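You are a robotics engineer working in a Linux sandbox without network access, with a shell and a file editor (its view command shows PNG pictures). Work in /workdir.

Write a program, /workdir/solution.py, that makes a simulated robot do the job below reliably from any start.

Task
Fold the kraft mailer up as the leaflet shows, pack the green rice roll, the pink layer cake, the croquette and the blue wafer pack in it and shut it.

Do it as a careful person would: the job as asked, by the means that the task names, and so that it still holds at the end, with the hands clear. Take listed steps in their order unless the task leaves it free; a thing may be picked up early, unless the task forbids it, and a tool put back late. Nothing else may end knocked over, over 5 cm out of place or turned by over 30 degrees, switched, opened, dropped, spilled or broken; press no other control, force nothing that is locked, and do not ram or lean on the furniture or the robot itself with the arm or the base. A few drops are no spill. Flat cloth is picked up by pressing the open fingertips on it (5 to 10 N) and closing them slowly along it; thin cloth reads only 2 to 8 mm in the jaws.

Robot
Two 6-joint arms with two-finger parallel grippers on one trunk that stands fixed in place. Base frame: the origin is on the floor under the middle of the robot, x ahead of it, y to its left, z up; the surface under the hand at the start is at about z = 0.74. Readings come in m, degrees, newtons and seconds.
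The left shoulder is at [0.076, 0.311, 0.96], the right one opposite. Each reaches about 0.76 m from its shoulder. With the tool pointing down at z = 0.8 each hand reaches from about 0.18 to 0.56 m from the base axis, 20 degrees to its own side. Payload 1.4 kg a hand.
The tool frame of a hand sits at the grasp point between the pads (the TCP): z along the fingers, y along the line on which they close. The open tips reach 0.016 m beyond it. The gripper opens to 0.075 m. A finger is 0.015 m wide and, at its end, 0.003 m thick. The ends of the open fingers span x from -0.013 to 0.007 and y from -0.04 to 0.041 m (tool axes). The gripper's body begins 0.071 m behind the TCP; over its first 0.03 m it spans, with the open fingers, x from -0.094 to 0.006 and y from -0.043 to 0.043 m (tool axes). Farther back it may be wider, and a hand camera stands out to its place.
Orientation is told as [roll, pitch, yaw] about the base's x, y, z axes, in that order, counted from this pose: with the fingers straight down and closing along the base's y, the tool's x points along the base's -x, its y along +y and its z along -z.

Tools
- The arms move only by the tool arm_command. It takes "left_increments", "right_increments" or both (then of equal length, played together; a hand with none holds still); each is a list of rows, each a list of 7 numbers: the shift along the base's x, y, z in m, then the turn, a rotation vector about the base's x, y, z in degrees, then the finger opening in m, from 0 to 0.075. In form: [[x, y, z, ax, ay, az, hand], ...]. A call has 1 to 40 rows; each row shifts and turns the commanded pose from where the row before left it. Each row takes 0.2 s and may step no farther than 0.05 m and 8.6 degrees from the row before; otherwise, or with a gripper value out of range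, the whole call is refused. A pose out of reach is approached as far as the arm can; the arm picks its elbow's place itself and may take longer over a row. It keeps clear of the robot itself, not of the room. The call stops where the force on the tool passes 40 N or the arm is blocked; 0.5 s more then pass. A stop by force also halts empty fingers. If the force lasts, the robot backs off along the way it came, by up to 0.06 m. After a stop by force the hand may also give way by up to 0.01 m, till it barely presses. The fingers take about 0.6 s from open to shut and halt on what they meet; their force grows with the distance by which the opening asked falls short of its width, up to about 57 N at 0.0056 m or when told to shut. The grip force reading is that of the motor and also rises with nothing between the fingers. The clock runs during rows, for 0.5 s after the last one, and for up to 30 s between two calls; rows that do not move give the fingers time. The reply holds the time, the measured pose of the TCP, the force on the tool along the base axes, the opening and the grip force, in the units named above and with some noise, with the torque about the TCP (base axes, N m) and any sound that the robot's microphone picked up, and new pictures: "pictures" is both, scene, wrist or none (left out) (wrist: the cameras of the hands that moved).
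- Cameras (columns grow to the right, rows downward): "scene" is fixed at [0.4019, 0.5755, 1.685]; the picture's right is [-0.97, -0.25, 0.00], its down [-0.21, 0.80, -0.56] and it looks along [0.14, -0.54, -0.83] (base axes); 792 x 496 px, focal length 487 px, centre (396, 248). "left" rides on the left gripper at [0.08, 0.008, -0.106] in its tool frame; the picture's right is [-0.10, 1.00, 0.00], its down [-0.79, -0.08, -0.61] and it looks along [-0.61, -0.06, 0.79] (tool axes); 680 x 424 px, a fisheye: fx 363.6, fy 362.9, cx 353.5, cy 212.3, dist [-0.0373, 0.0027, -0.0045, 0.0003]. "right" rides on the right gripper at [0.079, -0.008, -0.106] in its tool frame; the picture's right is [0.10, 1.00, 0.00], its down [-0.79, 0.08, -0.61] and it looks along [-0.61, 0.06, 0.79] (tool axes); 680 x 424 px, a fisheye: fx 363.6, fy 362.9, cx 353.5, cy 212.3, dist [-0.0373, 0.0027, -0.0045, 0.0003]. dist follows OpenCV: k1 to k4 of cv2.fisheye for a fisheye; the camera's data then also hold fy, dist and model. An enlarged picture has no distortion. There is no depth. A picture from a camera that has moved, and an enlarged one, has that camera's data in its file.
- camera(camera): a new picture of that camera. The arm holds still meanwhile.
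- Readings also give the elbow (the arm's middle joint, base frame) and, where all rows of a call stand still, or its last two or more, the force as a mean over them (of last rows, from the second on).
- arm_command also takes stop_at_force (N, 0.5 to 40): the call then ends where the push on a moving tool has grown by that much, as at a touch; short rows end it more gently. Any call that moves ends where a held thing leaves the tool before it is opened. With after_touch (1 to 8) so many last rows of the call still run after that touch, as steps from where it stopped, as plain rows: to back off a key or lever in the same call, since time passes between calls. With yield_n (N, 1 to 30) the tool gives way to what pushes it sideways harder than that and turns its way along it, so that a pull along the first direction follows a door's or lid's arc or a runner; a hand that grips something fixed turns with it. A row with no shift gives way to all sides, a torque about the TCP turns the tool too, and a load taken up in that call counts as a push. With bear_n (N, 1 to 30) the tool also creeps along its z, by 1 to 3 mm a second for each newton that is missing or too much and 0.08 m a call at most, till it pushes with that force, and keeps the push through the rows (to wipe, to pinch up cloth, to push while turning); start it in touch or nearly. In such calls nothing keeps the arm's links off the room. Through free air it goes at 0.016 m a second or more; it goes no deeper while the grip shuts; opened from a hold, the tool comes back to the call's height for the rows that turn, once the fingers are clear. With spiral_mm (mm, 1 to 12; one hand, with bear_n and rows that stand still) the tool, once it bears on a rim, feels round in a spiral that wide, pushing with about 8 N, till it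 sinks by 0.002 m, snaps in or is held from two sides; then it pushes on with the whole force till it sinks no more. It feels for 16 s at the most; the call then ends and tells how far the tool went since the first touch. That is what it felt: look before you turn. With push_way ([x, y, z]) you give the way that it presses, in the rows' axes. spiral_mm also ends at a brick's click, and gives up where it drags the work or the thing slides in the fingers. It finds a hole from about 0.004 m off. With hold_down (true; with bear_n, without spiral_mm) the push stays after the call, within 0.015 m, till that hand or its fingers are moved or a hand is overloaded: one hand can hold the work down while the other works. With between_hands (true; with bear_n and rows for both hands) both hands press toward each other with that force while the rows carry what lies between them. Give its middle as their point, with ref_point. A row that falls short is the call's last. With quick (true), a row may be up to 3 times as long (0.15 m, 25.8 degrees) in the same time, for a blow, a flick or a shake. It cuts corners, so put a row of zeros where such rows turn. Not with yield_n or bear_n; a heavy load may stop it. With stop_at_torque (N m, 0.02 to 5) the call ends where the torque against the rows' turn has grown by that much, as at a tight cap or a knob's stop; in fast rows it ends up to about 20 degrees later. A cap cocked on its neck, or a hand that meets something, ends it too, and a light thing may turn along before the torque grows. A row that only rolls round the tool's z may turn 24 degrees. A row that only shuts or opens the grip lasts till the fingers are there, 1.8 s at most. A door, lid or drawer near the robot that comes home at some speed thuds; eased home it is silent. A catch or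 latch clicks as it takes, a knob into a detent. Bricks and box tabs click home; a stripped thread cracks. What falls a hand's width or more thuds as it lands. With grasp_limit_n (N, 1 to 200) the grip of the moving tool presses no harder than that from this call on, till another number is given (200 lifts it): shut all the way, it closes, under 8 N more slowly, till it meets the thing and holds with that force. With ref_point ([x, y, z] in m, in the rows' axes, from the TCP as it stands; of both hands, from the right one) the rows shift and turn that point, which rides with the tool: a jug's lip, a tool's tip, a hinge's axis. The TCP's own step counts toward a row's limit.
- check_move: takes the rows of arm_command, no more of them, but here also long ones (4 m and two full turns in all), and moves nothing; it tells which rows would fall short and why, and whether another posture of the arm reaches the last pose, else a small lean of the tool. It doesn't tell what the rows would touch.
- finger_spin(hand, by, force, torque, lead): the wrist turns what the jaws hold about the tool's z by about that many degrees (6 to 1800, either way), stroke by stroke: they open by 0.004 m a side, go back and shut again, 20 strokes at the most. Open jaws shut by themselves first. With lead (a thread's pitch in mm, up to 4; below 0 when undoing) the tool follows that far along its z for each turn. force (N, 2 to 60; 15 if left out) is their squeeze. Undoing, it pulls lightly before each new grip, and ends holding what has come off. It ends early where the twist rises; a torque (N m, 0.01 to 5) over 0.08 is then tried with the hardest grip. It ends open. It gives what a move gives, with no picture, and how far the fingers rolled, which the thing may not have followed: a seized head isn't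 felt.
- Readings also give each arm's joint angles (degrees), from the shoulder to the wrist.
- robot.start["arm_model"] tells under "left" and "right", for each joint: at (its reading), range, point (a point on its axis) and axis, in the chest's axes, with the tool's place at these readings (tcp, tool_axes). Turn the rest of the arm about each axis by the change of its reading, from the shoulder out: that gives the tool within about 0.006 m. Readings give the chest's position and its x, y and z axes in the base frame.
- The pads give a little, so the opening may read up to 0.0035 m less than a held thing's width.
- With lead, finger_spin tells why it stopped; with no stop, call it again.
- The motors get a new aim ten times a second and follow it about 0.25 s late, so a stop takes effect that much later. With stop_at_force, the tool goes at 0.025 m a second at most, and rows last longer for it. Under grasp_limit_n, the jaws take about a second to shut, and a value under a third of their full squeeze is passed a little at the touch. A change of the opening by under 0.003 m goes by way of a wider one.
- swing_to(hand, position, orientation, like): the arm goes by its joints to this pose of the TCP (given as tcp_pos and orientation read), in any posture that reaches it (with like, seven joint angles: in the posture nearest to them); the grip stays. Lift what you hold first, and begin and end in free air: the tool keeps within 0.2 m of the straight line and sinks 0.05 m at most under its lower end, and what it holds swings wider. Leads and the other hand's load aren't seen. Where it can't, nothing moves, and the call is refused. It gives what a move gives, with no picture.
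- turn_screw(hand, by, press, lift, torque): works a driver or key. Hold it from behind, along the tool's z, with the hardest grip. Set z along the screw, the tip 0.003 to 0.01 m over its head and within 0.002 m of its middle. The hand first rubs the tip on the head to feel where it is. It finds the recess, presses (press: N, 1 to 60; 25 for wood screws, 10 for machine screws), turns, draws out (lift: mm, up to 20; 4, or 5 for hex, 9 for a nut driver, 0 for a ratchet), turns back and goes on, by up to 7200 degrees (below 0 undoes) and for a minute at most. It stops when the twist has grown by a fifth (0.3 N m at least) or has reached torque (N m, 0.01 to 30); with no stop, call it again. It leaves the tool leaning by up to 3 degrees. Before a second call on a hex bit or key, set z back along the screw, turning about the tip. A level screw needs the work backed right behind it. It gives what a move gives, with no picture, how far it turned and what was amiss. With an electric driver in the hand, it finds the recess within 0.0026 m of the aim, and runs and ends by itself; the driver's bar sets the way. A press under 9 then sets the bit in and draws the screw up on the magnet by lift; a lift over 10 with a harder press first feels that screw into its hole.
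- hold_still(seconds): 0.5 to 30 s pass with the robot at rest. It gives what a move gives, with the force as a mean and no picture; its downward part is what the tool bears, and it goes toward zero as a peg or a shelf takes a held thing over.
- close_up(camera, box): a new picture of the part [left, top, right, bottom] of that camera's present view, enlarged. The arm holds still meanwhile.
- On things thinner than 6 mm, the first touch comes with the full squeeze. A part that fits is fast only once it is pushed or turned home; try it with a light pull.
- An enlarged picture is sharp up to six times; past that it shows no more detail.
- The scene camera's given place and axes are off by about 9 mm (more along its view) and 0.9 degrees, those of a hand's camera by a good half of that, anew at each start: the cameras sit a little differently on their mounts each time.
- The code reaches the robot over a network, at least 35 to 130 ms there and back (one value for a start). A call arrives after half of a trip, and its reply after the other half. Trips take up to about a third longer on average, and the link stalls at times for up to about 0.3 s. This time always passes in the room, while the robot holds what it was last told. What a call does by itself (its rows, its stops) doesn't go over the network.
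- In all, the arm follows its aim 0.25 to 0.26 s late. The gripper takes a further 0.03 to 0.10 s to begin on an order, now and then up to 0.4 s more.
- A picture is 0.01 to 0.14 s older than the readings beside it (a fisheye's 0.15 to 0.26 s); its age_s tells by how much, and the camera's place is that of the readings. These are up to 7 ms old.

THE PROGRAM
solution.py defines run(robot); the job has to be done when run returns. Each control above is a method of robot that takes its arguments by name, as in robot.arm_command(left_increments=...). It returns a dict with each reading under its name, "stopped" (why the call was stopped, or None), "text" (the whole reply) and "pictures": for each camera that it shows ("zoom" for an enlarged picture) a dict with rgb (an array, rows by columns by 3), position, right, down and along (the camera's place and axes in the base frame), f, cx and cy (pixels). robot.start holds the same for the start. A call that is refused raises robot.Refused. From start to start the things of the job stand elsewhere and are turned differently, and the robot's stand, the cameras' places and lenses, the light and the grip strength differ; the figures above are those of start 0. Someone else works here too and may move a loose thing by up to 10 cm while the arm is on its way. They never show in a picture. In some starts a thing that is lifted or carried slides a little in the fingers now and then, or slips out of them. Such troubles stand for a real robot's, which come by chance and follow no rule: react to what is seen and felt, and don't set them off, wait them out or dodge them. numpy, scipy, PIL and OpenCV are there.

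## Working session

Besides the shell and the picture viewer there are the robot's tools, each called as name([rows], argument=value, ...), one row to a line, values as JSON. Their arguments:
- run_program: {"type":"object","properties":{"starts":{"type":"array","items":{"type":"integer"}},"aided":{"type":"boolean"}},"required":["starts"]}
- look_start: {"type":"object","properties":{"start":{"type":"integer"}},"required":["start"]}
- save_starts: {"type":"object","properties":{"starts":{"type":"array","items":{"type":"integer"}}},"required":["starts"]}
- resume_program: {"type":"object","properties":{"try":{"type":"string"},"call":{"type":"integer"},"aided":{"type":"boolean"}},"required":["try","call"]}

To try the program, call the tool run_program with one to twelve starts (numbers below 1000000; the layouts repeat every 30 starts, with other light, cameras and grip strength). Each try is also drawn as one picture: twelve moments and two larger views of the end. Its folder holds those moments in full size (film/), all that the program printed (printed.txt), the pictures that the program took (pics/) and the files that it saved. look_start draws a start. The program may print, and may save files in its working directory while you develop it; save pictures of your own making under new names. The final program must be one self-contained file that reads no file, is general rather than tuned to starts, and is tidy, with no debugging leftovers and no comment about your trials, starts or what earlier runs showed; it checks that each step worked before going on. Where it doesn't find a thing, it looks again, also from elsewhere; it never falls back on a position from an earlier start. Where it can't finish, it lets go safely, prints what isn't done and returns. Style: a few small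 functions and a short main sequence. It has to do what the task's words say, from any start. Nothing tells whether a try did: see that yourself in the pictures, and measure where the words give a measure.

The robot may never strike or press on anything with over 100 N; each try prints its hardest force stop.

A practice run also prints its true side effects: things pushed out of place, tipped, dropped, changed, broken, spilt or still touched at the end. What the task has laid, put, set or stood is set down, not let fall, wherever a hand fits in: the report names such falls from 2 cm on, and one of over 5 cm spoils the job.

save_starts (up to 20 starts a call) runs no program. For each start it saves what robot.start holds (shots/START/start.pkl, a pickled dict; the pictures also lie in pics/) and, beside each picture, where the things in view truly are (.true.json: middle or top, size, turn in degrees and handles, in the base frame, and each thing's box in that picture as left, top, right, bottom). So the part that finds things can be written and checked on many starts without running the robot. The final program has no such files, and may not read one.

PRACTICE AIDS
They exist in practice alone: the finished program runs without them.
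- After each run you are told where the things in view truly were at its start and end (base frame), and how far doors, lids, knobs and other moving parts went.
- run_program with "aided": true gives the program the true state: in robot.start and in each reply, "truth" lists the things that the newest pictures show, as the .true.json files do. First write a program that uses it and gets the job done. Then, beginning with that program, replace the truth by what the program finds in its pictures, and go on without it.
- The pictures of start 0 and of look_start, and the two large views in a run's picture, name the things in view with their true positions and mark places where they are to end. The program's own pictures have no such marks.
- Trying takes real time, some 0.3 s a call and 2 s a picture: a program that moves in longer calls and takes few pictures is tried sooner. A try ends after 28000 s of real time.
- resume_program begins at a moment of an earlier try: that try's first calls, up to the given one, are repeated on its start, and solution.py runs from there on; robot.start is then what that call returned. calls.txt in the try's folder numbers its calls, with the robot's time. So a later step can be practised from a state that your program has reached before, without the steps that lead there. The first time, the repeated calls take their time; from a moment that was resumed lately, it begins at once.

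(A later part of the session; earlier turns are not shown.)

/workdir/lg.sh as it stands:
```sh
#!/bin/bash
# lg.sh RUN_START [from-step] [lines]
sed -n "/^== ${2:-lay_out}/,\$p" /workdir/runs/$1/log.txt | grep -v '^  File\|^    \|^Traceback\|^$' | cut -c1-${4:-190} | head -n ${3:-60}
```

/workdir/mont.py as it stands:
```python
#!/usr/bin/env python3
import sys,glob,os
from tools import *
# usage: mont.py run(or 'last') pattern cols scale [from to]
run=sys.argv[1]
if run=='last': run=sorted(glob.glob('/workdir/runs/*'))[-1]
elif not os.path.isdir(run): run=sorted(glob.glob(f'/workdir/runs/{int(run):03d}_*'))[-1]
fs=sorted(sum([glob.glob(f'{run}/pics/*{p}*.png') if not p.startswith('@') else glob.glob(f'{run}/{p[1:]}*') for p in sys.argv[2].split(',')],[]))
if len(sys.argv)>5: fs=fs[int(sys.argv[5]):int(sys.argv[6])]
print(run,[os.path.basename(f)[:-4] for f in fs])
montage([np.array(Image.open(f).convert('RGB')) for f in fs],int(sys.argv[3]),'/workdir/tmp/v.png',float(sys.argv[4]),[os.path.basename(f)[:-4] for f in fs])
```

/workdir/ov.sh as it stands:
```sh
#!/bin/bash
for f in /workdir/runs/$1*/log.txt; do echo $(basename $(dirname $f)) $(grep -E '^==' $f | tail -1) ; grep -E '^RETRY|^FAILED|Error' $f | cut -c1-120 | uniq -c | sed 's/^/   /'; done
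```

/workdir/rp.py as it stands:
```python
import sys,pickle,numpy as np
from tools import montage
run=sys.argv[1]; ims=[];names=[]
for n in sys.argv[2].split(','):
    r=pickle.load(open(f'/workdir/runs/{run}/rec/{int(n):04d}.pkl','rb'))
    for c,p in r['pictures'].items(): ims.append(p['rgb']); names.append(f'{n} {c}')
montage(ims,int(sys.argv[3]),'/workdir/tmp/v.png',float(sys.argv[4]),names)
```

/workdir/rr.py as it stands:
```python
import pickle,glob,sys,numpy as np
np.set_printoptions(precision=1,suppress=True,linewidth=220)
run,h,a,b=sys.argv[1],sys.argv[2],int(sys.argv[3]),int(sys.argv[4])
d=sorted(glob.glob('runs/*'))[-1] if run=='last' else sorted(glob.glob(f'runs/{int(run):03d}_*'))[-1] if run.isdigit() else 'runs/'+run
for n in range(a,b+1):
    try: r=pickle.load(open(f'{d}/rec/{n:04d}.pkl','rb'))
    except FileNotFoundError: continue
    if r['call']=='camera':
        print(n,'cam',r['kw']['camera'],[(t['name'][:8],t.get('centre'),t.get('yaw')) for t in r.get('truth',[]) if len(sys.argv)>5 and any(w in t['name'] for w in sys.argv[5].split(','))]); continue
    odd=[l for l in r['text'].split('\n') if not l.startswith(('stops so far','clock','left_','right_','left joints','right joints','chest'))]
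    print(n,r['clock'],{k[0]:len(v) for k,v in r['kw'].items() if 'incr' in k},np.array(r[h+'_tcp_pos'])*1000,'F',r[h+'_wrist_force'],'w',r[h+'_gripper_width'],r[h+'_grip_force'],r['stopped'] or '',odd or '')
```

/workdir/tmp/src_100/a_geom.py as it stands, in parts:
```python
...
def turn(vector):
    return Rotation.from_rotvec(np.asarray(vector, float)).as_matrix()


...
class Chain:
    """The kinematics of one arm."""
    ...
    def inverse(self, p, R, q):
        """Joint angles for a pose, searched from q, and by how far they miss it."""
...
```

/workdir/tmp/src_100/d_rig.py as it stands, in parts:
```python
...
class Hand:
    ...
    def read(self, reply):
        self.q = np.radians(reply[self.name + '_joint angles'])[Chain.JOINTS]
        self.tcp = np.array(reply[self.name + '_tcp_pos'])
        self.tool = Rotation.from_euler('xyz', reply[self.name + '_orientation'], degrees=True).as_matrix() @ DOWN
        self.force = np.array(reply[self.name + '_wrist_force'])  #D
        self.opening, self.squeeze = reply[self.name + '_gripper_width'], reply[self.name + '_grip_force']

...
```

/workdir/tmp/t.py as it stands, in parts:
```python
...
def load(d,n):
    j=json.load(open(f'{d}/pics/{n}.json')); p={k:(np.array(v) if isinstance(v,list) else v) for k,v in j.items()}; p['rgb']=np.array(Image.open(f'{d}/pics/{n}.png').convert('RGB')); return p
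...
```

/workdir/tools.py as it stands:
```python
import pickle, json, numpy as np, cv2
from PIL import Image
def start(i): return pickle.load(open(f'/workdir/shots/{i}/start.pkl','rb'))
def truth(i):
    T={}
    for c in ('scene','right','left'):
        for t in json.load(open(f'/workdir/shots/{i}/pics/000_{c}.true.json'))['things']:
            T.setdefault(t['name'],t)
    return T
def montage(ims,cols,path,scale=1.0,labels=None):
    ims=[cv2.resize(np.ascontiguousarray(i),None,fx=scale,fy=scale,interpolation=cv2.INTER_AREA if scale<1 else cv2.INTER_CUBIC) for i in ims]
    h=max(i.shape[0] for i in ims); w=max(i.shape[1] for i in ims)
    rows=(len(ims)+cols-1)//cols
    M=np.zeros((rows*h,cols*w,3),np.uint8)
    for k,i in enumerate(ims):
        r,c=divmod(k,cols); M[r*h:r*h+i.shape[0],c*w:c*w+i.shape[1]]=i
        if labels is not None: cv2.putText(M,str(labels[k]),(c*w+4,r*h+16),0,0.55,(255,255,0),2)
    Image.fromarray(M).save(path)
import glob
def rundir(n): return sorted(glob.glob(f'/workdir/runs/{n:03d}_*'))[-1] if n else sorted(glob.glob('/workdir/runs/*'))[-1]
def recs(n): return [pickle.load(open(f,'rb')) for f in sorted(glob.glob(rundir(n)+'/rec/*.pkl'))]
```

run_program(starts=[83,81,89,82,85,68,76,86], aided=true)

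```text
start 83: the program ran to its end; ended at 786 s after 540 calls; force stops 0; side effects: none; picture: runs/103_start83/film.png
truly, at the start (base frame, m): kraft mailer middle [0.456, -0.045, 0.741], turned -70.0 degrees; green rice roll middle [0.478, 0.355, 0.754], turned 150.0 degrees; kraft mailer inside top [0.459, -0.044, 0.742], turned -70.0 degrees; pink layer cake middle [0.434, 0.289, 0.754], turned 141.0 degrees; croquette middle [0.673, -0.494, 0.754], turned -72.0 degrees; blue wafer pack middle [0.748, -0.465, 0.753], turned -63.0 degrees; kraft mailer left front ear middle [0.335, 0.034, 0.741], turned to -0.0 degrees (shut 90.0, open 0.0); kraft mailer left inner wall middle [0.392, 0.133, 0.741], turned to 0.0 degrees (shut 90.0, open 0.0); kraft mailer left wall top middle [0.403, 0.102, 0.741], turned to 0.0 degrees (shut 90.0, open 0.0); kraft mailer left outer wall middle [0.414, 0.071, 0.741], turned to -0.0 degrees (shut 90.0, open 0.0); kraft mailer front wall middle [0.372, -0.075, 0.741], turned to 0.0 degrees (shut 90.0, open 0.0); kraft mailer left back ear middle [0.499, 0.093, 0.741], turned to 0.0 degrees (shut 90.0, open 0.0); kraft mailer back wall middle [0.54, -0.015, 0.741], turned to -0.0 degrees (shut 90.0, open 0.0); kraft mailer right front ear middle [0.412, -0.183, 0.741], turned to -0.0 degrees (shut 90.0, open 0.0); snack tray middle [0.456, 0.322, 0.745], turned 146.0 degrees; kraft mailer left lid wing middle [0.588, 0.115, 0.741], turned to 0.0 degrees (shut 90.0, open 0.0)
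truly, at the end (base frame, m): kraft mailer right wall top middle [0.417, -0.084, 0.803], turned to 87.5 degrees (shut 90.0, open 0.0); kraft mailer left wall top middle [0.432, 0.095, 0.803], turned to 86.9 degrees (shut 90.0, open 0.0); snack tray middle [0.456, 0.32, 0.745], turned 146.0 degrees; kraft mailer right outer wall middle [0.416, -0.086, 0.772], turned to 89.6 degrees (shut 90.0, open 0.0); kraft mailer left outer wall middle [0.433, 0.097, 0.772], turned to 89.6 degrees (shut 90.0, open 0.0); kraft mailer right inner wall middle [0.417, -0.081, 0.773], turned to 91.8 degrees (shut 90.0, open 0.0); kraft mailer left inner wall middle [0.432, 0.092, 0.773], turned to 92.4 degrees (shut 90.0, open 0.0); kraft mailer lid middle [0.424, 0.005, 0.801], turned to 90.3 degrees (shut 90.0, open 0.0); kraft mailer front wall middle [0.366, 0.011, 0.772], turned to 89.1 degrees (shut 90.0, open 0.0)
truly, parts that move: kraft mailer left front ear turns from 90 (shut) to 0 (open) degrees: -0 at the start, -79.7 to 169 on the way, 89.5 at the end; kraft mailer left inner wall turns from 90 (shut) to 0 (open) degrees: 0 at the start, 0 to 107.5 on the way, 92.4 at the end; kraft mailer left wall top turns from 90 (shut) to 0 (open) degrees: 0 at the start, 0 to 88.7 on the way, 86.9 at the end; kraft mailer left outer wall turns from 90 (shut) to 0 (open) degrees: -0 at the start, -0 to 90.3 on the way, 89.6 at the end; kraft mailer front wall turns from 90 (shut) to 0 (open) degrees: 0 at the start, 0 to 164.1 on the way, 89.1 at the end; kraft mailer left back ear turns from 90 (shut) to 0 (open) degrees: 0 at the start, -10.7 to 172 on the way, 89.6 at the end; kraft mailer back wall turns from 90 (shut) to 0 (open) degrees: -0 at the start, -1 to 143.3 on the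 way, 91.2 at the end; kraft mailer right front ear turns from 90 (shut) to 0 (open) degrees: -0 at the start, -76.1 to 169.3 on the way, 89.5 at the end
DONE

start 81: the program ran to its end; ended at 385 s after 219 calls; force stops 0; side effects: none; picture: runs/103_start81/film.png
truly, at the start (base frame, m): kraft mailer middle [0.446, 0.03, 0.741], turned -120.0 degrees; green rice roll middle [0.52, 0.483, 0.754], turned 141.0 degrees; kraft mailer inside top [0.45, 0.028, 0.742], turned -120.0 degrees; pink layer cake middle [0.466, 0.424, 0.754], turned 132.0 degrees; croquette middle [0.7, -0.339, 0.754], turned 124.0 degrees; blue wafer pack middle [0.636, -0.387, 0.753], turned 133.0 degrees; kraft mailer left front ear middle [0.428, 0.174, 0.741], turned to -0.0 degrees (shut 90.0, open 0.0); kraft mailer front wall middle [0.369, 0.074, 0.741], turned to 0.0 degrees (shut 90.0, open 0.0); kraft mailer left outer wall middle [0.508, 0.137, 0.741], turned to -0.0 degrees (shut 90.0, open 0.0); kraft mailer left wall top middle [0.524, 0.166, 0.741], turned to 0.0 degrees (shut 90.0, open 0.0); kraft mailer left inner wall middle [0.541, 0.194, 0.741], turned to 0.0 degrees (shut 90.0, open 0.0); kraft mailer right front ear middle [0.313, -0.026, 0.741], turned to -0.0 degrees (shut 90.0, open 0.0); kraft mailer left back ear middle [0.579, 0.086, 0.741], turned to 0.0 degrees (shut 90.0, open 0.0); kraft mailer right outer wall middle [0.385, -0.076, 0.741], turned to -0.0 degrees (shut 90.0, open 0.0); kraft mailer back wall middle [0.523, -0.014, 0.741], turned to -0.0 degrees (shut 90.0, open 0.0); snack tray middle [0.493, 0.453, 0.745], turned 137.0 degrees
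truly, at the end (base frame, m): kraft mailer middle [0.387, 0.012, 0.78], turned -82.0 degrees; green rice roll middle [0.52, 0.483, 0.754], turned 141.0 degrees; kraft mailer inside top [0.39, 0.013, 0.778], turned -82.0 degrees; pink layer cake middle [0.466, 0.424, 0.754], turned 132.0 degrees; croquette middle [0.7, -0.339, 0.754], turned 124.0 degrees; blue wafer pack middle [0.636, -0.387, 0.753], turned 133.0 degrees; kraft mailer left inner wall middle [0.36, 0.199, 0.78], turned to -0.1 degrees (shut 90.0, open 0.0); kraft mailer right inner wall middle [0.415, -0.175, 0.78], turned to -0.1 degrees (shut 90.0, open 0.0); kraft mailer left wall top middle [0.364, 0.167, 0.78], turned to -0.0 degrees (shut 90.0, open 0.0); kraft mailer left front ear middle [0.369, 0.098, 0.827], turned to 94.5 degrees (shut 90.0, open 0.0); kraft mailer right wall top middle [0.41, -0.142, 0.78], turned to -0.0 degrees (shut 90.0, open 0.0); kraft mailer right front ear middle [0.394, -0.075, 0.827], turned to 94.4 degrees (shut 90.0, open 0.0); kraft mailer left outer wall middle [0.369, 0.134, 0.78], turned to 0.4 degrees (shut 90.0, open 0.0); kraft mailer right outer wall middle [0.405, -0.109, 0.78], turned to 0.4 degrees (shut 90.0, open 0.0); kraft mailer left back ear middle [0.446, 0.106, 0.767], turned to 101.1 degrees (shut 90.0, open 0.0); kraft mailer front wall middle [0.362, 0.009, 0.843], turned to 84.1 degrees (shut 90.0, open 0.0)
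truly, parts that move: kraft mailer left front ear turns from 90 (shut) to 0 (open) degrees: -0 at the start, -79.9 to 169 on the way, 94.5 at the end; kraft mailer front wall turns from 90 (shut) to 0 (open) degrees: 0 at the start, 0 to 164.3 on the way, 84.1 at the end; kraft mailer left outer wall turns from 90 (shut) to 0 (open) degrees: -0 at the start, -0 to 0.4 on the way, 0.4 at the end; kraft mailer left wall top turns from 90 (shut) to 0 (open) degrees: 0 at the start, -0.1 to 0 on the way, -0 at the end; kraft mailer left inner wall turns from 90 (shut) to 0 (open) degrees: 0 at the start, -0.1 to 0 on the way, -0.1 at the end; kraft mailer right front ear turns from 90 (shut) to 0 (open) degrees: -0 at the start, -79.9 to 169.1 on the way, 94.4 at the end; kraft mailer left back ear turns from 90 (shut) to 0 (open) degrees: 0 at the start, -8.1 to 172 on the way, 101.1 at the end; kraft mailer right outer wall turns from 90 (shut) to 0 (open) degrees: -0 at the start, -0.5 to 0.4 on the way, 0.4 at the end
FAILED first_side the right hand cannot reach where it is needed

start 89: the program ran to its end; ended at 815 s after 577 calls; force stops 0; side effects: none; picture: runs/103_start89/film.png
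truly, at the start (base frame, m): kraft mailer middle [0.375, -0.038, 0.741], turned -103.0 degrees; green rice roll middle [0.408, 0.37, 0.754], turned 106.0 degrees; kraft mailer inside top [0.379, -0.039, 0.742], turned -103.0 degrees; pink layer cake middle [0.33, 0.353, 0.754], turned 97.0 degrees; croquette middle [0.596, -0.406, 0.754], turned -125.0 degrees; blue wafer pack middle [0.664, -0.449, 0.753], turned -116.0 degrees; snack tray middle [0.369, 0.361, 0.745], turned 102.0 degrees; guava juice bottle middle [0.4, 0.84, 0.794], turned -115.0 degrees; kraft mailer right inner wall middle [0.333, -0.223, 0.741], turned to 0.0 degrees (shut 90.0, open 0.0); snack tray middle [0.63, -0.428, 0.745], turned -122.0 degrees; kraft mailer right wall top middle [0.34, -0.191, 0.741], turned to 0.0 degrees (shut 90.0, open 0.0); kraft mailer left inner wall middle [0.417, 0.146, 0.741], turned to 0.0 degrees (shut 90.0, open 0.0); kraft mailer right outer wall middle [0.348, -0.158, 0.741], turned to -0.0 degrees (shut 90.0, open 0.0); kraft mailer left wall top middle [0.41, 0.114, 0.741], turned to 0.0 degrees (shut 90.0, open 0.0); kraft mailer right back ear middle [0.435, -0.17, 0.741], turned to 0.0 degrees (shut 90.0, open 0.0); guava juice bottle middle [0.31, 0.92, 0.794], turned -65.0 degrees
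truly, at the end (base frame, m): kraft mailer middle [0.459, 0.017, 0.741], turned -92.0 degrees; pink layer cake middle [0.435, 0.064, 0.752], turned -91.0 degrees; snack tray middle [0.37, 0.362, 0.745], turned 102.0 degrees; kraft mailer right wall top middle [0.456, -0.073, 0.803], turned to 88.0 degrees (shut 90.0, open 0.0); kraft mailer left wall top middle [0.462, 0.107, 0.803], turned to 86.9 degrees (shut 90.0, open 0.0); kraft mailer right lid wing middle [0.451, -0.061, 0.8], turned to 103.2 degrees (shut 90.0, open 0.0); kraft mailer left lid wing middle [0.456, 0.101, 0.799], turned to 88.6 degrees (shut 90.0, open 0.0); kraft mailer right outer wall middle [0.456, -0.075, 0.772], turned to 89.6 degrees (shut 90.0, open 0.0); kraft mailer left outer wall middle [0.462, 0.109, 0.772], turned to 89.6 degrees (shut 90.0, open 0.0); kraft mailer tuck flap middle [0.405, 0.019, 0.811], turned to 102.6 degrees (shut 90.0, open 0.0); kraft mailer lid middle [0.462, 0.017, 0.821], turned to 70.1 degrees (shut 90.0, open 0.0); kraft mailer front wall middle [0.4, 0.019, 0.772], turned to 88.8 degrees (shut 90.0, open 0.0); snack tray middle [0.654, -0.435, 0.745], turned -122.0 degrees
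truly, parts that move: kraft mailer right inner wall turns from 90 (shut) to 0 (open) degrees: 0 at the start, -0.1 to 106.1 on the way, 91.3 at the end; kraft mailer right wall top turns from 90 (shut) to 0 (open) degrees: 0 at the start, -0.1 to 93.1 on the way, 88 at the end; kraft mailer left inner wall turns from 90 (shut) to 0 (open) degrees: 0 at the start, 0 to 95.1 on the way, 92.4 at the end; kraft mailer right outer wall turns from 90 (shut) to 0 (open) degrees: -0 at the start, -0 to 90.1 on the way, 89.6 at the end; kraft mailer left wall top turns from 90 (shut) to 0 (open) degrees: 0 at the start, 0 to 88.7 on the way, 86.9 at the end; kraft mailer right back ear turns from 90 (shut) to 0 (open) degrees: 0 at the start, -9.9 to 172 on the way, 89.6 at the end; kraft mailer right lid wing turns from 90 (shut) to 0 (open) degrees: 0 at the start, 0 to 172 on the way, 103.2 at the end; kraft mailer right front ear turns from 90 (shut) to 0 (open) degrees: -0 at the start, -79.8 to 168.3 on the way, 89.5 at the end
DONE

start 82: the program ran to its end; ended at 757 s after 530 calls; force stops 1, the hardest at 40 N; side effects: none; picture: runs/103_start82/film.png
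truly, at the start (base frame, m): kraft mailer middle [0.468, 0.099, 0.741], turned -78.0 degrees; green rice roll middle [0.594, 0.393, 0.754], turned -104.0 degrees; kraft mailer inside top [0.472, 0.1, 0.742], turned -78.0 degrees; pink layer cake middle [0.67, 0.368, 0.754], turned -113.0 degrees; croquette middle [0.533, -0.3, 0.754], turned 156.0 degrees; blue wafer pack middle [0.504, -0.375, 0.753], turned 165.0 degrees; kraft mailer right front ear middle [0.405, -0.031, 0.741], turned to -0.0 degrees (shut 90.0, open 0.0); kraft mailer right inner wall middle [0.506, -0.086, 0.741], turned to 0.0 degrees (shut 90.0, open 0.0); kraft mailer right wall top middle [0.499, -0.054, 0.741], turned to 0.0 degrees (shut 90.0, open 0.0); kraft mailer right outer wall middle [0.493, -0.021, 0.741], turned to -0.0 degrees (shut 90.0, open 0.0); kraft mailer front wall middle [0.381, 0.082, 0.741], turned to 0.0 degrees (shut 90.0, open 0.0); kraft mailer right back ear middle [0.577, 0.004, 0.741], turned to 0.0 degrees (shut 90.0, open 0.0); snack tray middle [0.519, -0.337, 0.745], turned 159.0 degrees; kraft mailer left inner wall middle [0.43, 0.285, 0.741], turned to 0.0 degrees (shut 90.0, open 0.0); kraft mailer left front ear middle [0.359, 0.195, 0.741], turned to -0.0 degrees (shut 90.0, open 0.0); kraft mailer left wall top middle [0.437, 0.253, 0.741], turned to 0.0 degrees (shut 90.0, open 0.0)
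truly, at the end (base frame, m): kraft mailer right wall top middle [0.432, -0.074, 0.803], turned to 89.8 degrees (shut 90.0, open 0.0); kraft mailer left wall top middle [0.437, 0.105, 0.803], turned to 89.0 degrees (shut 90.0, open 0.0); kraft mailer right front ear middle [0.397, -0.073, 0.773], turned to 89.5 degrees (shut 90.0, open 0.0); kraft mailer left front ear middle [0.402, 0.106, 0.773], turned to 89.5 degrees (shut 90.0, open 0.0); kraft mailer right outer wall middle [0.432, -0.077, 0.772], turned to 89.6 degrees (shut 90.0, open 0.0); kraft mailer right inner wall middle [0.432, -0.071, 0.773], turned to 89.5 degrees (shut 90.0, open 0.0); kraft mailer left outer wall middle [0.437, 0.107, 0.772], turned to 89.6 degrees (shut 90.0, open 0.0); kraft mailer left inner wall middle [0.437, 0.102, 0.773], turned to 90.4 degrees (shut 90.0, open 0.0); snack tray middle [0.519, -0.337, 0.745], turned 159.0 degrees; kraft mailer lid middle [0.435, 0.015, 0.801], turned to 91.1 degrees (shut 90.0, open 0.0); kraft mailer front wall middle [0.374, 0.017, 0.772], turned to 85.0 degrees (shut 90.0, open 0.0); kraft mailer tuck flap middle [0.378, 0.017, 0.771], turned to 88.4 degrees (shut 90.0, open 0.0); snack tray middle [0.637, 0.379, 0.745], turned -108.0 degrees
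truly, parts that move: kraft mailer right front ear turns from 90 (shut) to 0 (open) degrees: -0 at the start, -80.5 to 169.6 on the way, 89.5 at the end; kraft mailer right inner wall turns from 90 (shut) to 0 (open) degrees: 0 at the start, 0 to 107.8 on the way, 89.5 at the end; kraft mailer right wall top turns from 90 (shut) to 0 (open) degrees: 0 at the start, -0.1 to 93.2 on the way, 89.8 at the end; kraft mailer right outer wall turns from 90 (shut) to 0 (open) degrees: -0 at the start, -0 to 90 on the way, 89.6 at the end; kraft mailer front wall turns from 90 (shut) to 0 (open) degrees: 0 at the start, 0 to 164.5 on the way, 85 at the end; kraft mailer right back ear turns from 90 (shut) to 0 (open) degrees: 0 at the start, -11.9 to 172 on the way, 89.5 at the end; kraft mailer left inner wall turns from 90 (shut) to 0 (open) degrees: 0 at the start, -0.2 to 102.1 on the way, 90.4 at the end; kraft mailer left front ear turns from 90 (shut) to 0 (open) degrees: -0 at the start, -75.4 to 168 on the way, 89.5 at the end
DONE

start 85: the program ran to its end; ended at 702 s after 474 calls; force stops 0; side effects: none; picture: runs/103_start85/film.png
truly, at the start (base frame, m): kraft mailer middle [0.343, -0.188, 0.741], turned 104.0 degrees; green rice roll middle [0.517, 0.177, 0.754], turned 75.0 degrees; kraft mailer inside top [0.34, -0.189, 0.742], turned 104.0 degrees; pink layer cake middle [0.442, 0.203, 0.754], turned 66.0 degrees; croquette middle [0.345, -0.514, 0.754], turned -125.0 degrees; blue wafer pack middle [0.413, -0.557, 0.753], turned -116.0 degrees; kraft mailer left back ear middle [0.286, -0.32, 0.741], turned to 0.0 degrees (shut 90.0, open 0.0); kraft mailer left wall top middle [0.381, -0.339, 0.741], turned to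 -0.0 degrees (shut 90.0, open 0.0); kraft mailer left outer wall middle [0.373, -0.307, 0.741], turned to -0.0 degrees (shut 90.0, open 0.0); kraft mailer left lid wing middle [0.196, -0.334, 0.741], turned to 0.0 degrees (shut 90.0, open 0.0); kraft mailer left inner wall middle [0.389, -0.371, 0.741], turned to 0.0 degrees (shut 90.0, open 0.0); kraft mailer back wall middle [0.257, -0.209, 0.741], turned to -0.0 degrees (shut 90.0, open 0.0); kraft mailer lid middle [0.172, -0.23, 0.741], turned to -0.0 degrees (shut 90.0, open 0.0); kraft mailer left front ear middle [0.456, -0.278, 0.741], turned to -0.0 degrees (shut 90.0, open 0.0); snack tray middle [0.379, -0.535, 0.745], turned -122.0 degrees; kraft mailer front wall middle [0.429, -0.166, 0.741], turned to 0.0 degrees (shut 90.0, open 0.0)
truly, at the end (base frame, m): kraft mailer left wall top middle [0.433, 0.039, 0.803], turned to 87.7 degrees (shut 90.0, open 0.0); kraft mailer right wall top middle [0.426, -0.14, 0.803], turned to 87.6 degrees (shut 90.0, open 0.0); snack tray middle [0.482, 0.19, 0.745], turned 71.0 degrees; kraft mailer left front ear middle [0.397, 0.041, 0.773], turned to 89.7 degrees (shut 90.0, open 0.0); kraft mailer right front ear middle [0.39, -0.138, 0.773], turned to 89.7 degrees (shut 90.0, open 0.0); kraft mailer left outer wall middle [0.433, 0.042, 0.772], turned to 89.6 degrees (shut 90.0, open 0.0); kraft mailer right outer wall middle [0.426, -0.142, 0.772], turned to 89.6 degrees (shut 90.0, open 0.0); kraft mailer left inner wall middle [0.432, 0.037, 0.773], turned to 91.6 degrees (shut 90.0, open 0.0); kraft mailer right inner wall middle [0.426, -0.137, 0.773], turned to 91.8 degrees (shut 90.0, open 0.0); kraft mailer lid middle [0.43, -0.05, 0.801], turned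 to 91.7 degrees (shut 90.0, open 0.0); kraft mailer front wall middle [0.368, -0.048, 0.771], turned to 84.1 degrees (shut 90.0, open 0.0); kraft mailer tuck flap middle [0.373, -0.048, 0.771], turned to 87.7 degrees (shut 90.0, open 0.0); snack tray middle [0.379, -0.535, 0.745], turned -122.0 degrees
truly, parts that move: kraft mailer left back ear turns from 90 (shut) to 0 (open) degrees: 0 at the start, -9.3 to 172 on the way, 89.5 at the end; kraft mailer left wall top turns from 90 (shut) to 0 (open) degrees: -0 at the start, -0 to 88.9 on the way, 87.7 at the end; kraft mailer left outer wall turns from 90 (shut) to 0 (open) degrees: -0 at the start, -0 to 90.3 on the way, 89.6 at the end; kraft mailer left lid wing turns from 90 (shut) to 0 (open) degrees: 0 at the start, 0 to 112.6 on the way, 89.1 at the end; kraft mailer left inner wall turns from 90 (shut) to 0 (open) degrees: 0 at the start, 0 to 106.8 on the way, 91.6 at the end; kraft mailer back wall turns from 90 (shut) to 0 (open) degrees: -0 at the start, -1 to 142.6 on the way, 90.4 at the end; kraft mailer lid turns from 90 (shut) to 0 (open) degrees: -0 at the start, -7.3 to 91.7 on the way, 91.7 at the end; kraft mailer left front ear turns from 90 (shut) to 0 (open) degrees: -0 at the start, -81.5 to 169.8 on the way, 89.7 at the end
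DONE

start 68: the program ran to its end; ended at 721 s after 494 calls; force stops 0; side effects: none; picture: runs/103_start68/film.png
truly, at the start (base frame, m): kraft mailer middle [0.48, -0.253, 0.741], turned 55.0 degrees; green rice roll middle [0.423, 0.206, 0.754], turned -32.0 degrees; kraft mailer inside top [0.477, -0.251, 0.742], turned 55.0 degrees; pink layer cake middle [0.47, 0.27, 0.754], turned -41.0 degrees; croquette middle [0.525, -0.572, 0.754], turned 71.0 degrees; blue wafer pack middle [0.448, -0.55, 0.753], turned 80.0 degrees; kraft mailer left lid wing middle [0.273, -0.238, 0.741], turned to 0.0 degrees (shut 90.0, open 0.0); kraft mailer left back ear middle [0.342, -0.297, 0.741], turned to 0.0 degrees (shut 90.0, open 0.0); kraft mailer tuck flap middle [0.266, -0.103, 0.741], turned to -0.0 degrees (shut 90.0, open 0.0); kraft mailer lid middle [0.335, -0.151, 0.741], turned to -0.0 degrees (shut 90.0, open 0.0); kraft mailer right lid wing middle [0.396, -0.063, 0.741], turned to 0.0 degrees (shut 90.0, open 0.0); kraft mailer back wall middle [0.407, -0.202, 0.741], turned to -0.0 degrees (shut 90.0, open 0.0); kraft mailer left outer wall middle [0.409, -0.354, 0.741], turned to -0.0 degrees (shut 90.0, open 0.0); kraft mailer left wall top middle [0.39, -0.381, 0.741], turned to 0.0 degrees (shut 90.0, open 0.0); kraft mailer left inner wall middle [0.371, -0.408, 0.741], turned to 0.0 degrees (shut 90.0, open 0.0); kraft mailer right back ear middle [0.475, -0.109, 0.741], turned to 0.0 degrees (shut 90.0, open 0.0)
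truly, at the end (base frame, m): snack tray middle [0.447, 0.235, 0.745], turned -36.0 degrees; kraft mailer right wall top middle [0.427, -0.131, 0.803], turned to 89.6 degrees (shut 90.0, open 0.0); kraft mailer left wall top middle [0.437, 0.048, 0.803], turned to 88.0 degrees (shut 90.0, open 0.0); kraft mailer left front ear middle [0.402, 0.05, 0.773], turned to 89.5 degrees (shut 90.0, open 0.0); kraft mailer right front ear middle [0.392, -0.129, 0.773], turned to 89.6 degrees (shut 90.0, open 0.0); kraft mailer right outer wall middle [0.427, -0.133, 0.772], turned to 89.6 degrees (shut 90.0, open 0.0); kraft mailer left outer wall middle [0.437, 0.05, 0.772], turned to 89.6 degrees (shut 90.0, open 0.0); kraft mailer right inner wall middle [0.427, -0.128, 0.773], turned to 89.8 degrees (shut 90.0, open 0.0); kraft mailer left inner wall middle [0.437, 0.045, 0.773], turned to 91.4 degrees (shut 90.0, open 0.0); kraft mailer lid middle [0.432, -0.042, 0.801], turned to 91.2 degrees (shut 90.0, open 0.0); kraft mailer front wall middle [0.371, -0.038, 0.771], turned to 84.2 degrees (shut 90.0, open 0.0); kraft mailer tuck flap middle [0.376, -0.038, 0.771], turned to 88.3 degrees (shut 90.0, open 0.0); snack tray middle [0.488, -0.562, 0.745], turned 74.0 degrees
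truly, parts that move: kraft mailer left lid wing turns from 90 (shut) to 0 (open) degrees: 0 at the start, 0 to 119.1 on the way, 89.1 at the end; kraft mailer left back ear turns from 90 (shut) to 0 (open) degrees: 0 at the start, -8.5 to 172 on the way, 89.5 at the end; kraft mailer tuck flap turns from 90 (shut) to 0 (open) degrees: -0 at the start, -1 to 114.2 on the way, 88.3 at the end; kraft mailer lid turns from 90 (shut) to 0 (open) degrees: -0 at the start, -4.8 to 91.2 on the way, 91.2 at the end; kraft mailer right lid wing turns from 90 (shut) to 0 (open) degrees: 0 at the start, -0.2 to 172 on the way, 103.2 at the end; kraft mailer back wall turns from 90 (shut) to 0 (open) degrees: -0 at the start, -0 to 142.2 on the way, 90.9 at the end; kraft mailer left outer wall turns from 90 (shut) to 0 (open) degrees: -0 at the start, -0 to 90.3 on the way, 89.6 at the end; kraft mailer left wall top turns from 90 (shut) to 0 (open) degrees: 0 at the start, 0 to 90.9 on the way, 88 at the end
DONE

start 76: the program ran to its end; ended at 763 s after 548 calls; force stops 0; side effects: none; picture: runs/103_start76/film.png
truly, at the start (base frame, m): kraft mailer middle [0.461, 0.118, 0.741], turned -96.0 degrees; green rice roll middle [0.657, 0.424, 0.754], turned 68.0 degrees; kraft mailer inside top [0.465, 0.118, 0.742], turned -96.0 degrees; pink layer cake middle [0.585, 0.459, 0.754], turned 59.0 degrees; croquette middle [0.535, -0.36, 0.754], turned 32.0 degrees; blue wafer pack middle [0.49, -0.294, 0.753], turned 41.0 degrees; snack tray middle [0.512, -0.327, 0.745], turned 35.0 degrees; kraft mailer left inner wall middle [0.479, 0.306, 0.741], turned to 0.0 degrees (shut 90.0, open 0.0); kraft mailer left front ear middle [0.385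, 0.241, 0.741], turned to -0.0 degrees (shut 90.0, open 0.0); kraft mailer left wall top middle [0.476, 0.274, 0.741], turned to 0.0 degrees (shut 90.0, open 0.0); snack tray middle [0.621, 0.441, 0.745], turned 64.0 degrees; kraft mailer left outer wall middle [0.473, 0.24, 0.741], turned to -0.0 degrees (shut 90.0, open 0.0)
truly, at the end (base frame, m): kraft mailer left wall top middle [0.45, 0.089, 0.803], turned to 88.6 degrees (shut 90.0, open 0.0); kraft mailer right wall top middle [0.444, -0.091, 0.803], turned to 87.6 degrees (shut 90.0, open 0.0); kraft mailer left front ear middle [0.415, 0.09, 0.772], turned to 89.5 degrees (shut 90.0, open 0.0); kraft mailer right front ear middle [0.409, -0.089, 0.772], turned to 89.5 degrees (shut 90.0, open 0.0); kraft mailer left outer wall middle [0.45, 0.091, 0.772], turned to 89.5 degrees (shut 90.0, open 0.0); kraft mailer right outer wall middle [0.444, -0.093, 0.772], turned to 89.5 degrees (shut 90.0, open 0.0); kraft mailer left inner wall middle [0.45, 0.086, 0.773], turned to 90.7 degrees (shut 90.0, open 0.0); kraft mailer right inner wall middle [0.444, -0.088, 0.773], turned to 91.8 degrees (shut 90.0, open 0.0); snack tray middle [0.513, -0.326, 0.745], turned 34.0 degrees; kraft mailer lid middle [0.451, -0.001, 0.801], turned to 94.9 degrees (shut 90.0, open 0.0); kraft mailer front wall middle [0.387, 0.001, 0.772], turned to 85.5 degrees (shut 90.0, open 0.0); kraft mailer tuck flap middle [0.393, 0.001, 0.771], turned to 84.3 degrees (shut 90.0, open 0.0); snack tray middle [0.621, 0.438, 0.745], turned 65.0 degrees
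truly, parts that move: kraft mailer left inner wall turns from 90 (shut) to 0 (open) degrees: 0 at the start, -0.1 to 106.9 on the way, 90.7 at the end; kraft mailer left front ear turns from 90 (shut) to 0 (open) degrees: -0 at the start, -76 to 169.1 on the way, 89.5 at the end; kraft mailer left wall top turns from 90 (shut) to 0 (open) degrees: 0 at the start, -0.2 to 89.4 on the way, 88.6 at the end; kraft mailer left outer wall turns from 90 (shut) to 0 (open) degrees: -0 at the start, -0 to 90.5 on the way, 89.5 at the end; kraft mailer front wall turns from 90 (shut) to 0 (open) degrees: 0 at the start, 0 to 164.4 on the way, 85.5 at the end; kraft mailer left back ear turns from 90 (shut) to 0 (open) degrees: 0 at the start, -13.5 to 172 on the way, 89.5 at the end; kraft mailer right inner wall turns from 90 (shut) to 0 (open) degrees: 0 at the start, -0.1 to 107.8 on the way, 91.8 at the end; kraft mailer back wall turns from 90 (shut) to 0 (open) degrees: -0 at the start, -1 to 144.7 on the way, 87.2 at the end
DONE

start 86: the program ran to its end; ended at 414 s after 252 calls; force stops 0; side effects: none; picture: runs/103_start86/film.png
truly, at the start (base frame, m): kraft mailer middle [0.52, -0.1, 0.741], turned 28.0 degrees; green rice roll middle [0.566, 0.286, 0.754], turned -3.0 degrees; kraft mailer inside top [0.518, -0.096, 0.742], turned 28.0 degrees; pink layer cake middle [0.576, 0.366, 0.754], turned -11.0 degrees; croquette middle [0.629, -0.435, 0.754], turned 90.0 degrees; blue wafer pack middle [0.549, -0.439, 0.753], turned 99.0 degrees; kraft mailer left inner wall middle [0.353, -0.189, 0.741], turned to 0.0 degrees (shut 90.0, open 0.0); kraft mailer left wall top middle [0.382, -0.173, 0.741], turned to 0.0 degrees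 (shut 90.0, open 0.0); kraft mailer left outer wall middle [0.411, -0.158, 0.741], turned to -0.0 degrees (shut 90.0, open 0.0); kraft mailer left back ear middle [0.377, -0.077, 0.741], turned to 0.0 degrees (shut 90.0, open 0.0); kraft mailer left front ear middle [0.459, -0.231, 0.741], turned to -0.0 degrees (shut 90.0, open 0.0); kraft mailer left lid wing middle [0.342, 0.007, 0.741], turned to 0.0 degrees (shut 90.0, open 0.0); kraft mailer back wall middle [0.478, -0.021, 0.741], turned to -0.0 degrees (shut 90.0, open 0.0); kraft mailer front wall middle [0.562, -0.178, 0.741], turned to 0.0 degrees (shut 90.0, open 0.0); kraft mailer lid middle [0.437, 0.056, 0.741], turned to 0.0 degrees (shut 90.0, open 0.0); snack tray middle [0.571, 0.326, 0.745], turned -7.0 degrees
truly, at the end (base frame, m): kraft mailer middle [0.409, 0.01, 0.793], turned -81.0 degrees; green rice roll middle [0.566, 0.286, 0.754], turned -3.0 degrees; pink layer cake middle [0.576, 0.366, 0.754], turned -11.0 degrees; croquette middle [0.629, -0.435, 0.754], turned 90.0 degrees; blue wafer pack middle [0.549, -0.439, 0.753], turned 99.0 degrees; kraft mailer right front ear middle [0.435, -0.077, 0.836], turned to 89.5 degrees (shut 90.0, open 0.0); kraft mailer right wall top middle [0.474, -0.112, 0.815], turned to 53.2 degrees (shut 90.0, open 0.0); kraft mailer right outer wall middle [0.448, -0.097, 0.804], turned to 50.7 degrees (shut 90.0, open 0.0); kraft mailer right inner wall middle [0.482, -0.082, 0.822], turned to 51.8 degrees (shut 90.0, open 0.0); kraft mailer front wall middle [0.409, 0.01, 0.859], turned to 88.1 degrees (shut 90.0, open 0.0); kraft mailer left inner wall middle [0.38, 0.197, 0.793], turned to -0.0 degrees (shut 90.0, open 0.0); kraft mailer right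 back ear middle [0.475, -0.071, 0.77], turned to 88.1 degrees (shut 90.0, open 0.0); kraft mailer left wall top middle [0.385, 0.164, 0.793], turned to -0.0 degrees (shut 90.0, open 0.0); kraft mailer left outer wall middle [0.39, 0.131, 0.793], turned to 0.6 degrees (shut 90.0, open 0.0); kraft mailer left front ear middle [0.406, 0.098, 0.836], turned to 93.8 degrees (shut 90.0, open 0.0); kraft mailer back wall middle [0.465, 0.019, 0.744], turned to 68.9 degrees (shut 90.0, open 0.0)
truly, parts that move: kraft mailer left inner wall turns from 90 (shut) to 0 (open) degrees: 0 at the start, -0.1 to 0 on the way, -0 at the end; kraft mailer left wall top turns from 90 (shut) to 0 (open) degrees: 0 at the start, -0.1 to 0 on the way, -0 at the end; kraft mailer left outer wall turns from 90 (shut) to 0 (open) degrees: -0 at the start, -0 to 9.4 on the way, 0.6 at the end; kraft mailer left back ear turns from 90 (shut) to 0 (open) degrees: 0 at the start, -10.8 to 172 on the way, 93.4 at the end; kraft mailer left front ear turns from 90 (shut) to 0 (open) degrees: -0 at the start, -79.7 to 168.5 on the way, 93.8 at the end; kraft mailer left lid wing turns from 90 (shut) to 0 (open) degrees: 0 at the start, 0 to 0.9 on the way, 0.5 at the end; kraft mailer back wall turns from 90 (shut) to 0 (open) degrees: -0 at the start, -1 to 143.3 on the way, 68.9 at the end; kraft mailer front wall turns from 90 (shut) to 0 (open) degrees: 0 at the start, 0 to 164.2 on the way, 88.1 at the end
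FAILED first_side the left hand cannot reach where it is needed
```

```bash
cd /workdir; ./ov.sh 102
```

```text
102*grep: /workdir/runs/102*/log.txt: No such file or directory
grep: /workdir/runs/102*/log.txt: No such file or directory
```

```bash
cd /workdir; ./ov.sh 103; ./lg.sh 103_start81 second_ears 16 170; echo; ./lg.sh 103_start86 first_side 18 190
```

```text
103_start68 == end 494
103_start76 == end 548
103_start81 == first_side 184
         1 RETRY first_side the right hand missed the panel that it was to pinch
         2 RETRY first_side the right hand cannot reach where it is needed
         1 FAILED the right hand cannot reach where it is needed
103_start82 == end 530
         1 RETRY raise_front a hand was stopped on its way
103_start83 == end 540
103_start85 == end 474
103_start86 == first_side 174
         1 RETRY first_side the tabs of the right wall did not click home
         2 RETRY first_side the left hand cannot reach where it is needed
         1 FAILED the left hand cannot reach where it is needed
103_start89 == end 577
         1 RETRY shut_lid the lid did not stay shut
== second_ears 162
165 l146 1.00 E(426,-11,-88) T-E(-2,7,1) feL 95/87 beL 101/90
take left front [ 0.4 -2.4  1.8]
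170 r215 0.97 E(424,-10,-88) T-E(-3,6,1) feL 95/87 beL 101/91
174 peek E(424,-10,-88) T-E(-5,10,3) back 31/60 feL 95/87 beR 172/-1 | tip [57. 68. 19.] aim [55. 63. 16.] F [ 1. -4.  2.]
177 r183 1.00 E(424,-8,-87) T-E(-5,8,1) beR 102/89
181 peek E(424,-8,-87) T-E(-5,7,0) feR 169/-45 beR 101/89 | tip [ 55. -51.  24.] aim [ 55. -48.  27.] F [1. 4. 0.]
184 r164 1.00 E(423,-7,-88) T-E(-4,6,1) feR 95/89 beR 101/88
== first_side 184
  MISS 184 right 0.033 [20. 73. 15. 88. 80. -2.]
187 r85 0.99 E(425,-7,-87) T-E(-6,6,0) back 41/41 beR 136/88
  MISS 187 right 0.075 [22. 81. 15. 88. 86. 18.]
take right back ear R [ 8.2 -7.  37.9]
  MISS 188 right 0.040 [22. 85. 15. 88. 86. 19.]
RETRY first_side the right hand missed the panel that it was to pinch
  MISS 191 right 0.023 [22. 86. 15. 88. 86. 19.]

== first_side 174
177 l126 0.97 E(425,-22,-94) T-E(-2,0,0) beL 101/89
take left back ear L [ 1.6 -0.9 -1.4]
184 r123 0.99 E(421,-25,-95) T-E(2,3,0) tilt1 back 92/93 beL 90/90
193 peek E(421,-25,-95) T-E(1,3,0) oR 10/2 tR 8/-1 iR 7/1 | tip [198. -17.   8.] aim [196. -15.  12.] F [2. 0. 1.] back B 89.9 Fr 90.8 88.5
199 peek E(421,-25,-95) T-E(1,25,-6) beL 99/90 oR 90/2 tR 84/-1 iR 11/1 | tip [ 61. -14.  50.] aim [ 65. -15.  52.] F [ 1. -0.  2.] back B None Fr None 90
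204 peek E(421,-25,-95) T-E(14,14,4) beL 90/90 feR 90/91 oR 89/2 tR 99/-1 iR 66/1 | tip [72. 10. 28.] aim [ 89. -15.  13.] F [ 3. -1.  2.] B 91.3 Fr 90.7 rolled
207 peek E(421,-25,-95) T-E(14,14,4) oR 89/2 tR 97/-1 iR 68/1 | tip [72. 10. 29.] aim [ 89. -15.  13.] F [0. 0. 3.] 0.0144 0
210 peek E(421,-25,-95) T-E(14,14,4) oR 89/2 tR 97/-1 iR 68/1 | tip [73. 10. 28.] aim [ 89. -15.  13.] F [ 4. -2.  3.] 0.0141 0
214 peek E(421,-25,-95) T-E(14,13,4) back 85/90 beL 93/90 oR 89/2 tR 94/-1 iR 72/1 wR 32/1 | tip [73. 10. 29.] aim [ 89. -15.  13.] F [ 1. -1.  3.] 0.014 0
217 peek E(421,-25,-95) T-E(15,15,3) beR 90/101 oR 89/2 tR 84/-1 iR 86/1 wR 32/1 | tip [73. 10. 29.] aim [ 89. -15.  13.] F [2. 0. 4.] 0.0131 0
222 r77 s67 0.22>0.52 JUMP {'x': -14, 'y': 25, 'yaw': 13, 'outer R': 63, 'top R': 65, 'inner R': 55} E(396,3,-80) T-E(-10,3,-1) tilt32 back 67/90 lid -10/0
RETRY first_side the tabs of the right wall did not click home
232 l27 r9 s18 0.12>0.48 JUMP {'x': 45, 'y': 84, 'yaw': -119, 'back': 10, 'front ear R': -75} E(464,91,-201) T-E(-55,-81,120) tilt63 feR 90/16 beR 88/101 oR 51/94 tR 53/90 iR 52/90
  MISS 232 left 0.004 [17. 52. 44. 88. 96. 13.]
RETRY first_side the left hand cannot reach where it is needed
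242 l8 r6 s6 0.38>0.38 JUMP {'x': 29, 'y': -6, 'yaw': 44, 'front': 38, 'back ear L': -53, 'outer L': 95, 'top L': 92, 'inner L': 90} E(489,88,-159) T-E(-80,-78,78) tilt63 front 88/133 back 6
  MISS 242 left 0.020 [  17.   50.   54.   88.   91. -100.]
```

```bash
cd /workdir; python rr.py 103_start86 left 188 202 | grep -v cam | cut -c1-110; python rr.py 103_start86 right 188 202 | grep -v cam | cut -c1-110; python mont.py runs/103_start86 @ov/0193,@ov/0199,@ov/0204,@ov/0222_s 2 0.62
```

```text
188 338.6 {'l': 3} [442.9  60.  784.3] F [-2.9, 3.1, 10.2] w 0.001 56.4  
189 340.4 {'l': 6} [446.1  61.1 785.6] F [-3.0, 1.6, 6.8] w 0.001 56.3  
190 341.5 {} [446.2  61.2 785.6] F [-3.9, 1.1, 8.2] w 0.001 55.6  
194 345.9 {'r': 17} [452.6  72.5 785.2] F [-2.0, 4.3, 5.9] w 0.001 55.9  
195 347.8 {'l': 6} [451.8  71.1 784.7] F [5.0, 0.9, 6.9] w 0.001 56.3  
196 348.9 {} [451.8  71.1 784.6] F [4.3, 1.4, 6.7] w 0.001 56.2  
200 351.1 {'r': 6} [450.5  71.3 784.4] F [2.9, 2.5, 7.5] w 0.001 56.5  
201 352.2 {} [450.5  71.3 784.4] F [2.3, 2.3, 7.2] w 0.001 56.3  
188 338.6 {'l': 3} [ 387.1 -227.   758.2] F [0.1, -1.8, -0.1] w 0.0 42.9  
189 340.4 {'l': 6} [ 386.9 -227.2  758.1] F [-0.3, -1.1, 1.2] w 0.0 43.0  
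190 341.5 {} [ 386.9 -227.2  758. ] F [-0.1, -1.5, 0.9] w 0.0 42.6  
194 345.9 {'r': 17} [396.3 -85.4 804.8] F [-0.9, -0.8, 2.9] w 0.0615 0.4  
195 347.8 {'l': 6} [396.1 -85.6 804.6] F [0.3, -0.5, 2.6] w 0.0615 0.1  
196 348.9 {} [396.  -85.6 804.6] F [-0.5, -1.0, 2.1] w 0.0613 0.2  
200 351.1 {'r': 6} [417.8 -92.9 785.4] F [-2.4, -0.8, 2.2] w 0.0154 11.0  
201 352.2 {} [417.9 -92.7 785.4] F [-1.0, -2.5, 2.3] w 0.0152 11.1  
runs/103_start86 ['0193_peek', '0199_peek', '0204_peek', '0222_scene']
```

View /workdir/tmp/v.png

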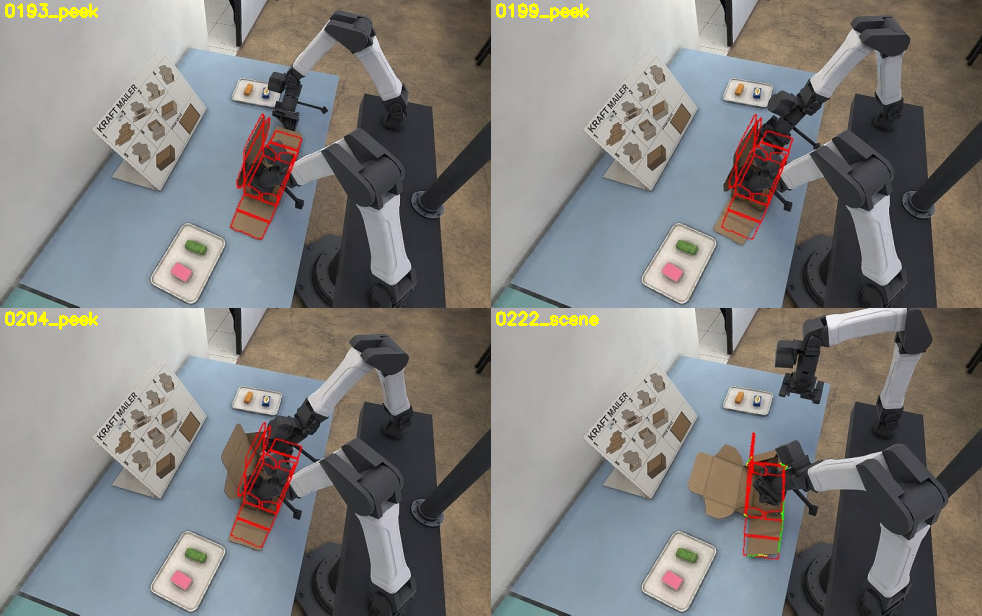

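```bash
cd /workdir; python - <<'E'
import pickle,numpy as np
np.set_printoptions(precision=1,suppress=True,linewidth=200)
for run,ns in (('103_start86',(187,194,200)),('103_start76',None),('103_start85',None)):
    L=open(f'runs/{run}/log.txt').read().split('== first_side')[1].split('\n')
    if ns is None:
        k=[int(l.split()[0]) for l in L if 'peek' in l][:3]; ns=(k[0]-6,k[0]+1,k[1]+1)
    for n in ns:
        r=pickle.load(open(f'runs/{run}/rec/{n:04d}.pkl','rb')); key=[k for k in r['kw'] if 'incr' in k][0]; h=key.split('_')[0]; p=pickle.load(open(f'runs/{run}/rec/{n-1:04d}.pkl','rb')) 
        m=n-1
        while h+'_tcp_pos' not in p: m-=1; p=pickle.load(open(f'runs/{run}/rec/{m:04d}.pkl','rb'))
        rows=np.array(r['kw'][key]); o='left' if h=='right' else 'right'
        print(run[-2:],n,h,'told',rows[:,:3].sum(0)*1000,'went',(np.array(r[h+'_tcp_pos'])-p[h+'_tcp_pos'])*1000,'other',(np.array(r[o+'_tcp_pos'])-p[o+'_tcp_pos'])*1000,'q',np.array(r[h+'_joint angles']),[l[:60] for l in r['text'].split('\n') if l.startswith(('hardest','left hand','right hand'))])
E
```

```text
86 187 right told [ 2.2 42.2 -8.5] went [  3.3  39.7 -10.1] other [-0.1  0.5  0. ] q [ -5.2  42.7   0.  110.   27.7  52.1  -1.2] []
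86 194 right told [  1.5 131.1  37.3] went [  9.4 141.8  46.8] other [ 6.4 11.3 -0.4] q [ 26.6  21.7   0.  130.2  -7.6  85.3  38.8] []
86 200 right told [  5.9 -13.8 -26.5] went [ 21.8  -7.3 -19.2] other [-1.3  0.2 -0.2] q [ 33.5  29.7   0.  117.6   5.5 107.5  37.1] []
76 213 right told [-4.7 43.1 -8.2] went [-3.9 40.6 -8.3] other [-0.5 -0.5 -0.3] q [ 5.8 48.3  0.  97.1 32.3 51.5  0.9] []
76 220 right told [-20.5 130.3  36.9] went [-17.  137.7  42.1] other [ 0.2 -0.1  0. ] q [ 33.6  28.7   0.  118.7  -2.8  84.   36.4] []
76 226 right told [  8.5 -12.6 -25.7] went [  6.1 -10.  -26.4] other [ 0.   0.8 -0.2] q [ 39.9  36.9   0.  105.5  14.1 103.2  32.8] []
85 195 left told [-15.  -42.   -7.6] went [-11.6 -37.6  -6.5] other [-0.4 -0.9 -0.3] q [22.5 58.2  0.  75.9 36.4 51.9  7.8] []
85 202 left told [ -51.7 -128.4   41.7] went [ -52.1 -138.1   49.8] other [0.3 0.2 0.2] q [46.8 40.3  0.  97.   4.  83.8 37.8] []
85 208 left told [  9.6   9.8 -27.2] went [  8.3   7.7 -28.3] other [-0.6 -1.5 -0.2] q [ 52.2  49.    0.   81.7  21.9 103.6  33.2] []
```

```bash
cd /workdir; cat > tmp/qerr.py <<'E'
"""qerr.py run step hand n... : measured minus told joint angles"""
import sys; sys.path.insert(0,'/workdir')
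from dev import *
run,step,h=sys.argv[1:4]; rig,n0,_=pickle.load(open(f'runs/{run}/ck/{step}.pkl','rb')); H=rig.hands[h]; p,R=H.told; ns=list(map(int,sys.argv[4:]))
for n in range(n0+1,max(ns)+1):
    r=pickle.load(open(f'runs/{run}/rec/{n:04d}.pkl','rb'))
    for row in r['kw'].get(h+'_increments',[]): p=p+row[:3]; R=turn(np.radians(row[3:6]))@R
    if n in ns:
        q=np.radians(r[h+'_joint angles'])[Chain.JOINTS]; qt,m=H.chain.inverse(p,R,q)
        print(n,'dp',(r[h+'_tcp_pos']-p)*1000,'dq',np.degrees(q-qt),'F',r[h+'_wrist_force'],'T',r[h+'_wrist_torque'],'elbow',np.array(r[h+'_elbow'])*1000)
E
python tmp/qerr.py 103_start86 first_side right 187 194 200 205;  python tmp/qerr.py 103_start76 first_side right 220 226; python rp.py 103_start86 191,192,197,198,202,203 3 0.5
```

```text
187 dp [ 1.4 -3.9  0.2] dq [-0.5 -0.3  0.1 -0.1  0.5 -0.4] F [1.4, 0.3, 1.5] T [-0.09, 0.03, 0.01] elbow [ 258.  -316.  1154.4]
194 dp [8.7 7.4 9.3] dq [ 0.1 -0.5 -0.6 -1.5 -0.4  0.4] F [-0.9, -0.8, 2.9] T [0.08, -0.01, 0.09] elbow [ 164.4 -246.8 1204.7]
200 dp [24.4 13.7 16.4] dq [-0.4 -1.4 -0.4 -4.7  0.4  2.4] F [-2.4, -0.8, 2.2] T [0.39, -0.52, -0.16] elbow [ 185.7 -216.2 1190.1]
205 dp [24.9 13.7 16.5] dq [-0.4 -1.4 -0.4 -5.   0.3  1.8] F [-0.3, -0.9, 2.9] T [0.5, -0.4, -0.13] elbow [ 185.7 -216.2 1190.1]
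220 dp [8.5 4.9 7.3] dq [-0.2 -0.1 -0.9 -0.7 -0.3  0.1] F [-0.2, 0.2, 2.1] T [0.04, 0.03, -0.05] elbow [ 182.1 -220.5 1192.5]
226 dp [5.4 8.5 6.6] dq [-0.6 -0.5 -0.7 -0.5 -2.4  1. ] F [-2.6, -3.2, 2.6] T [0.49, 0.25, -0.07] elbow [ 197.6 -187.8 1171.5]
```

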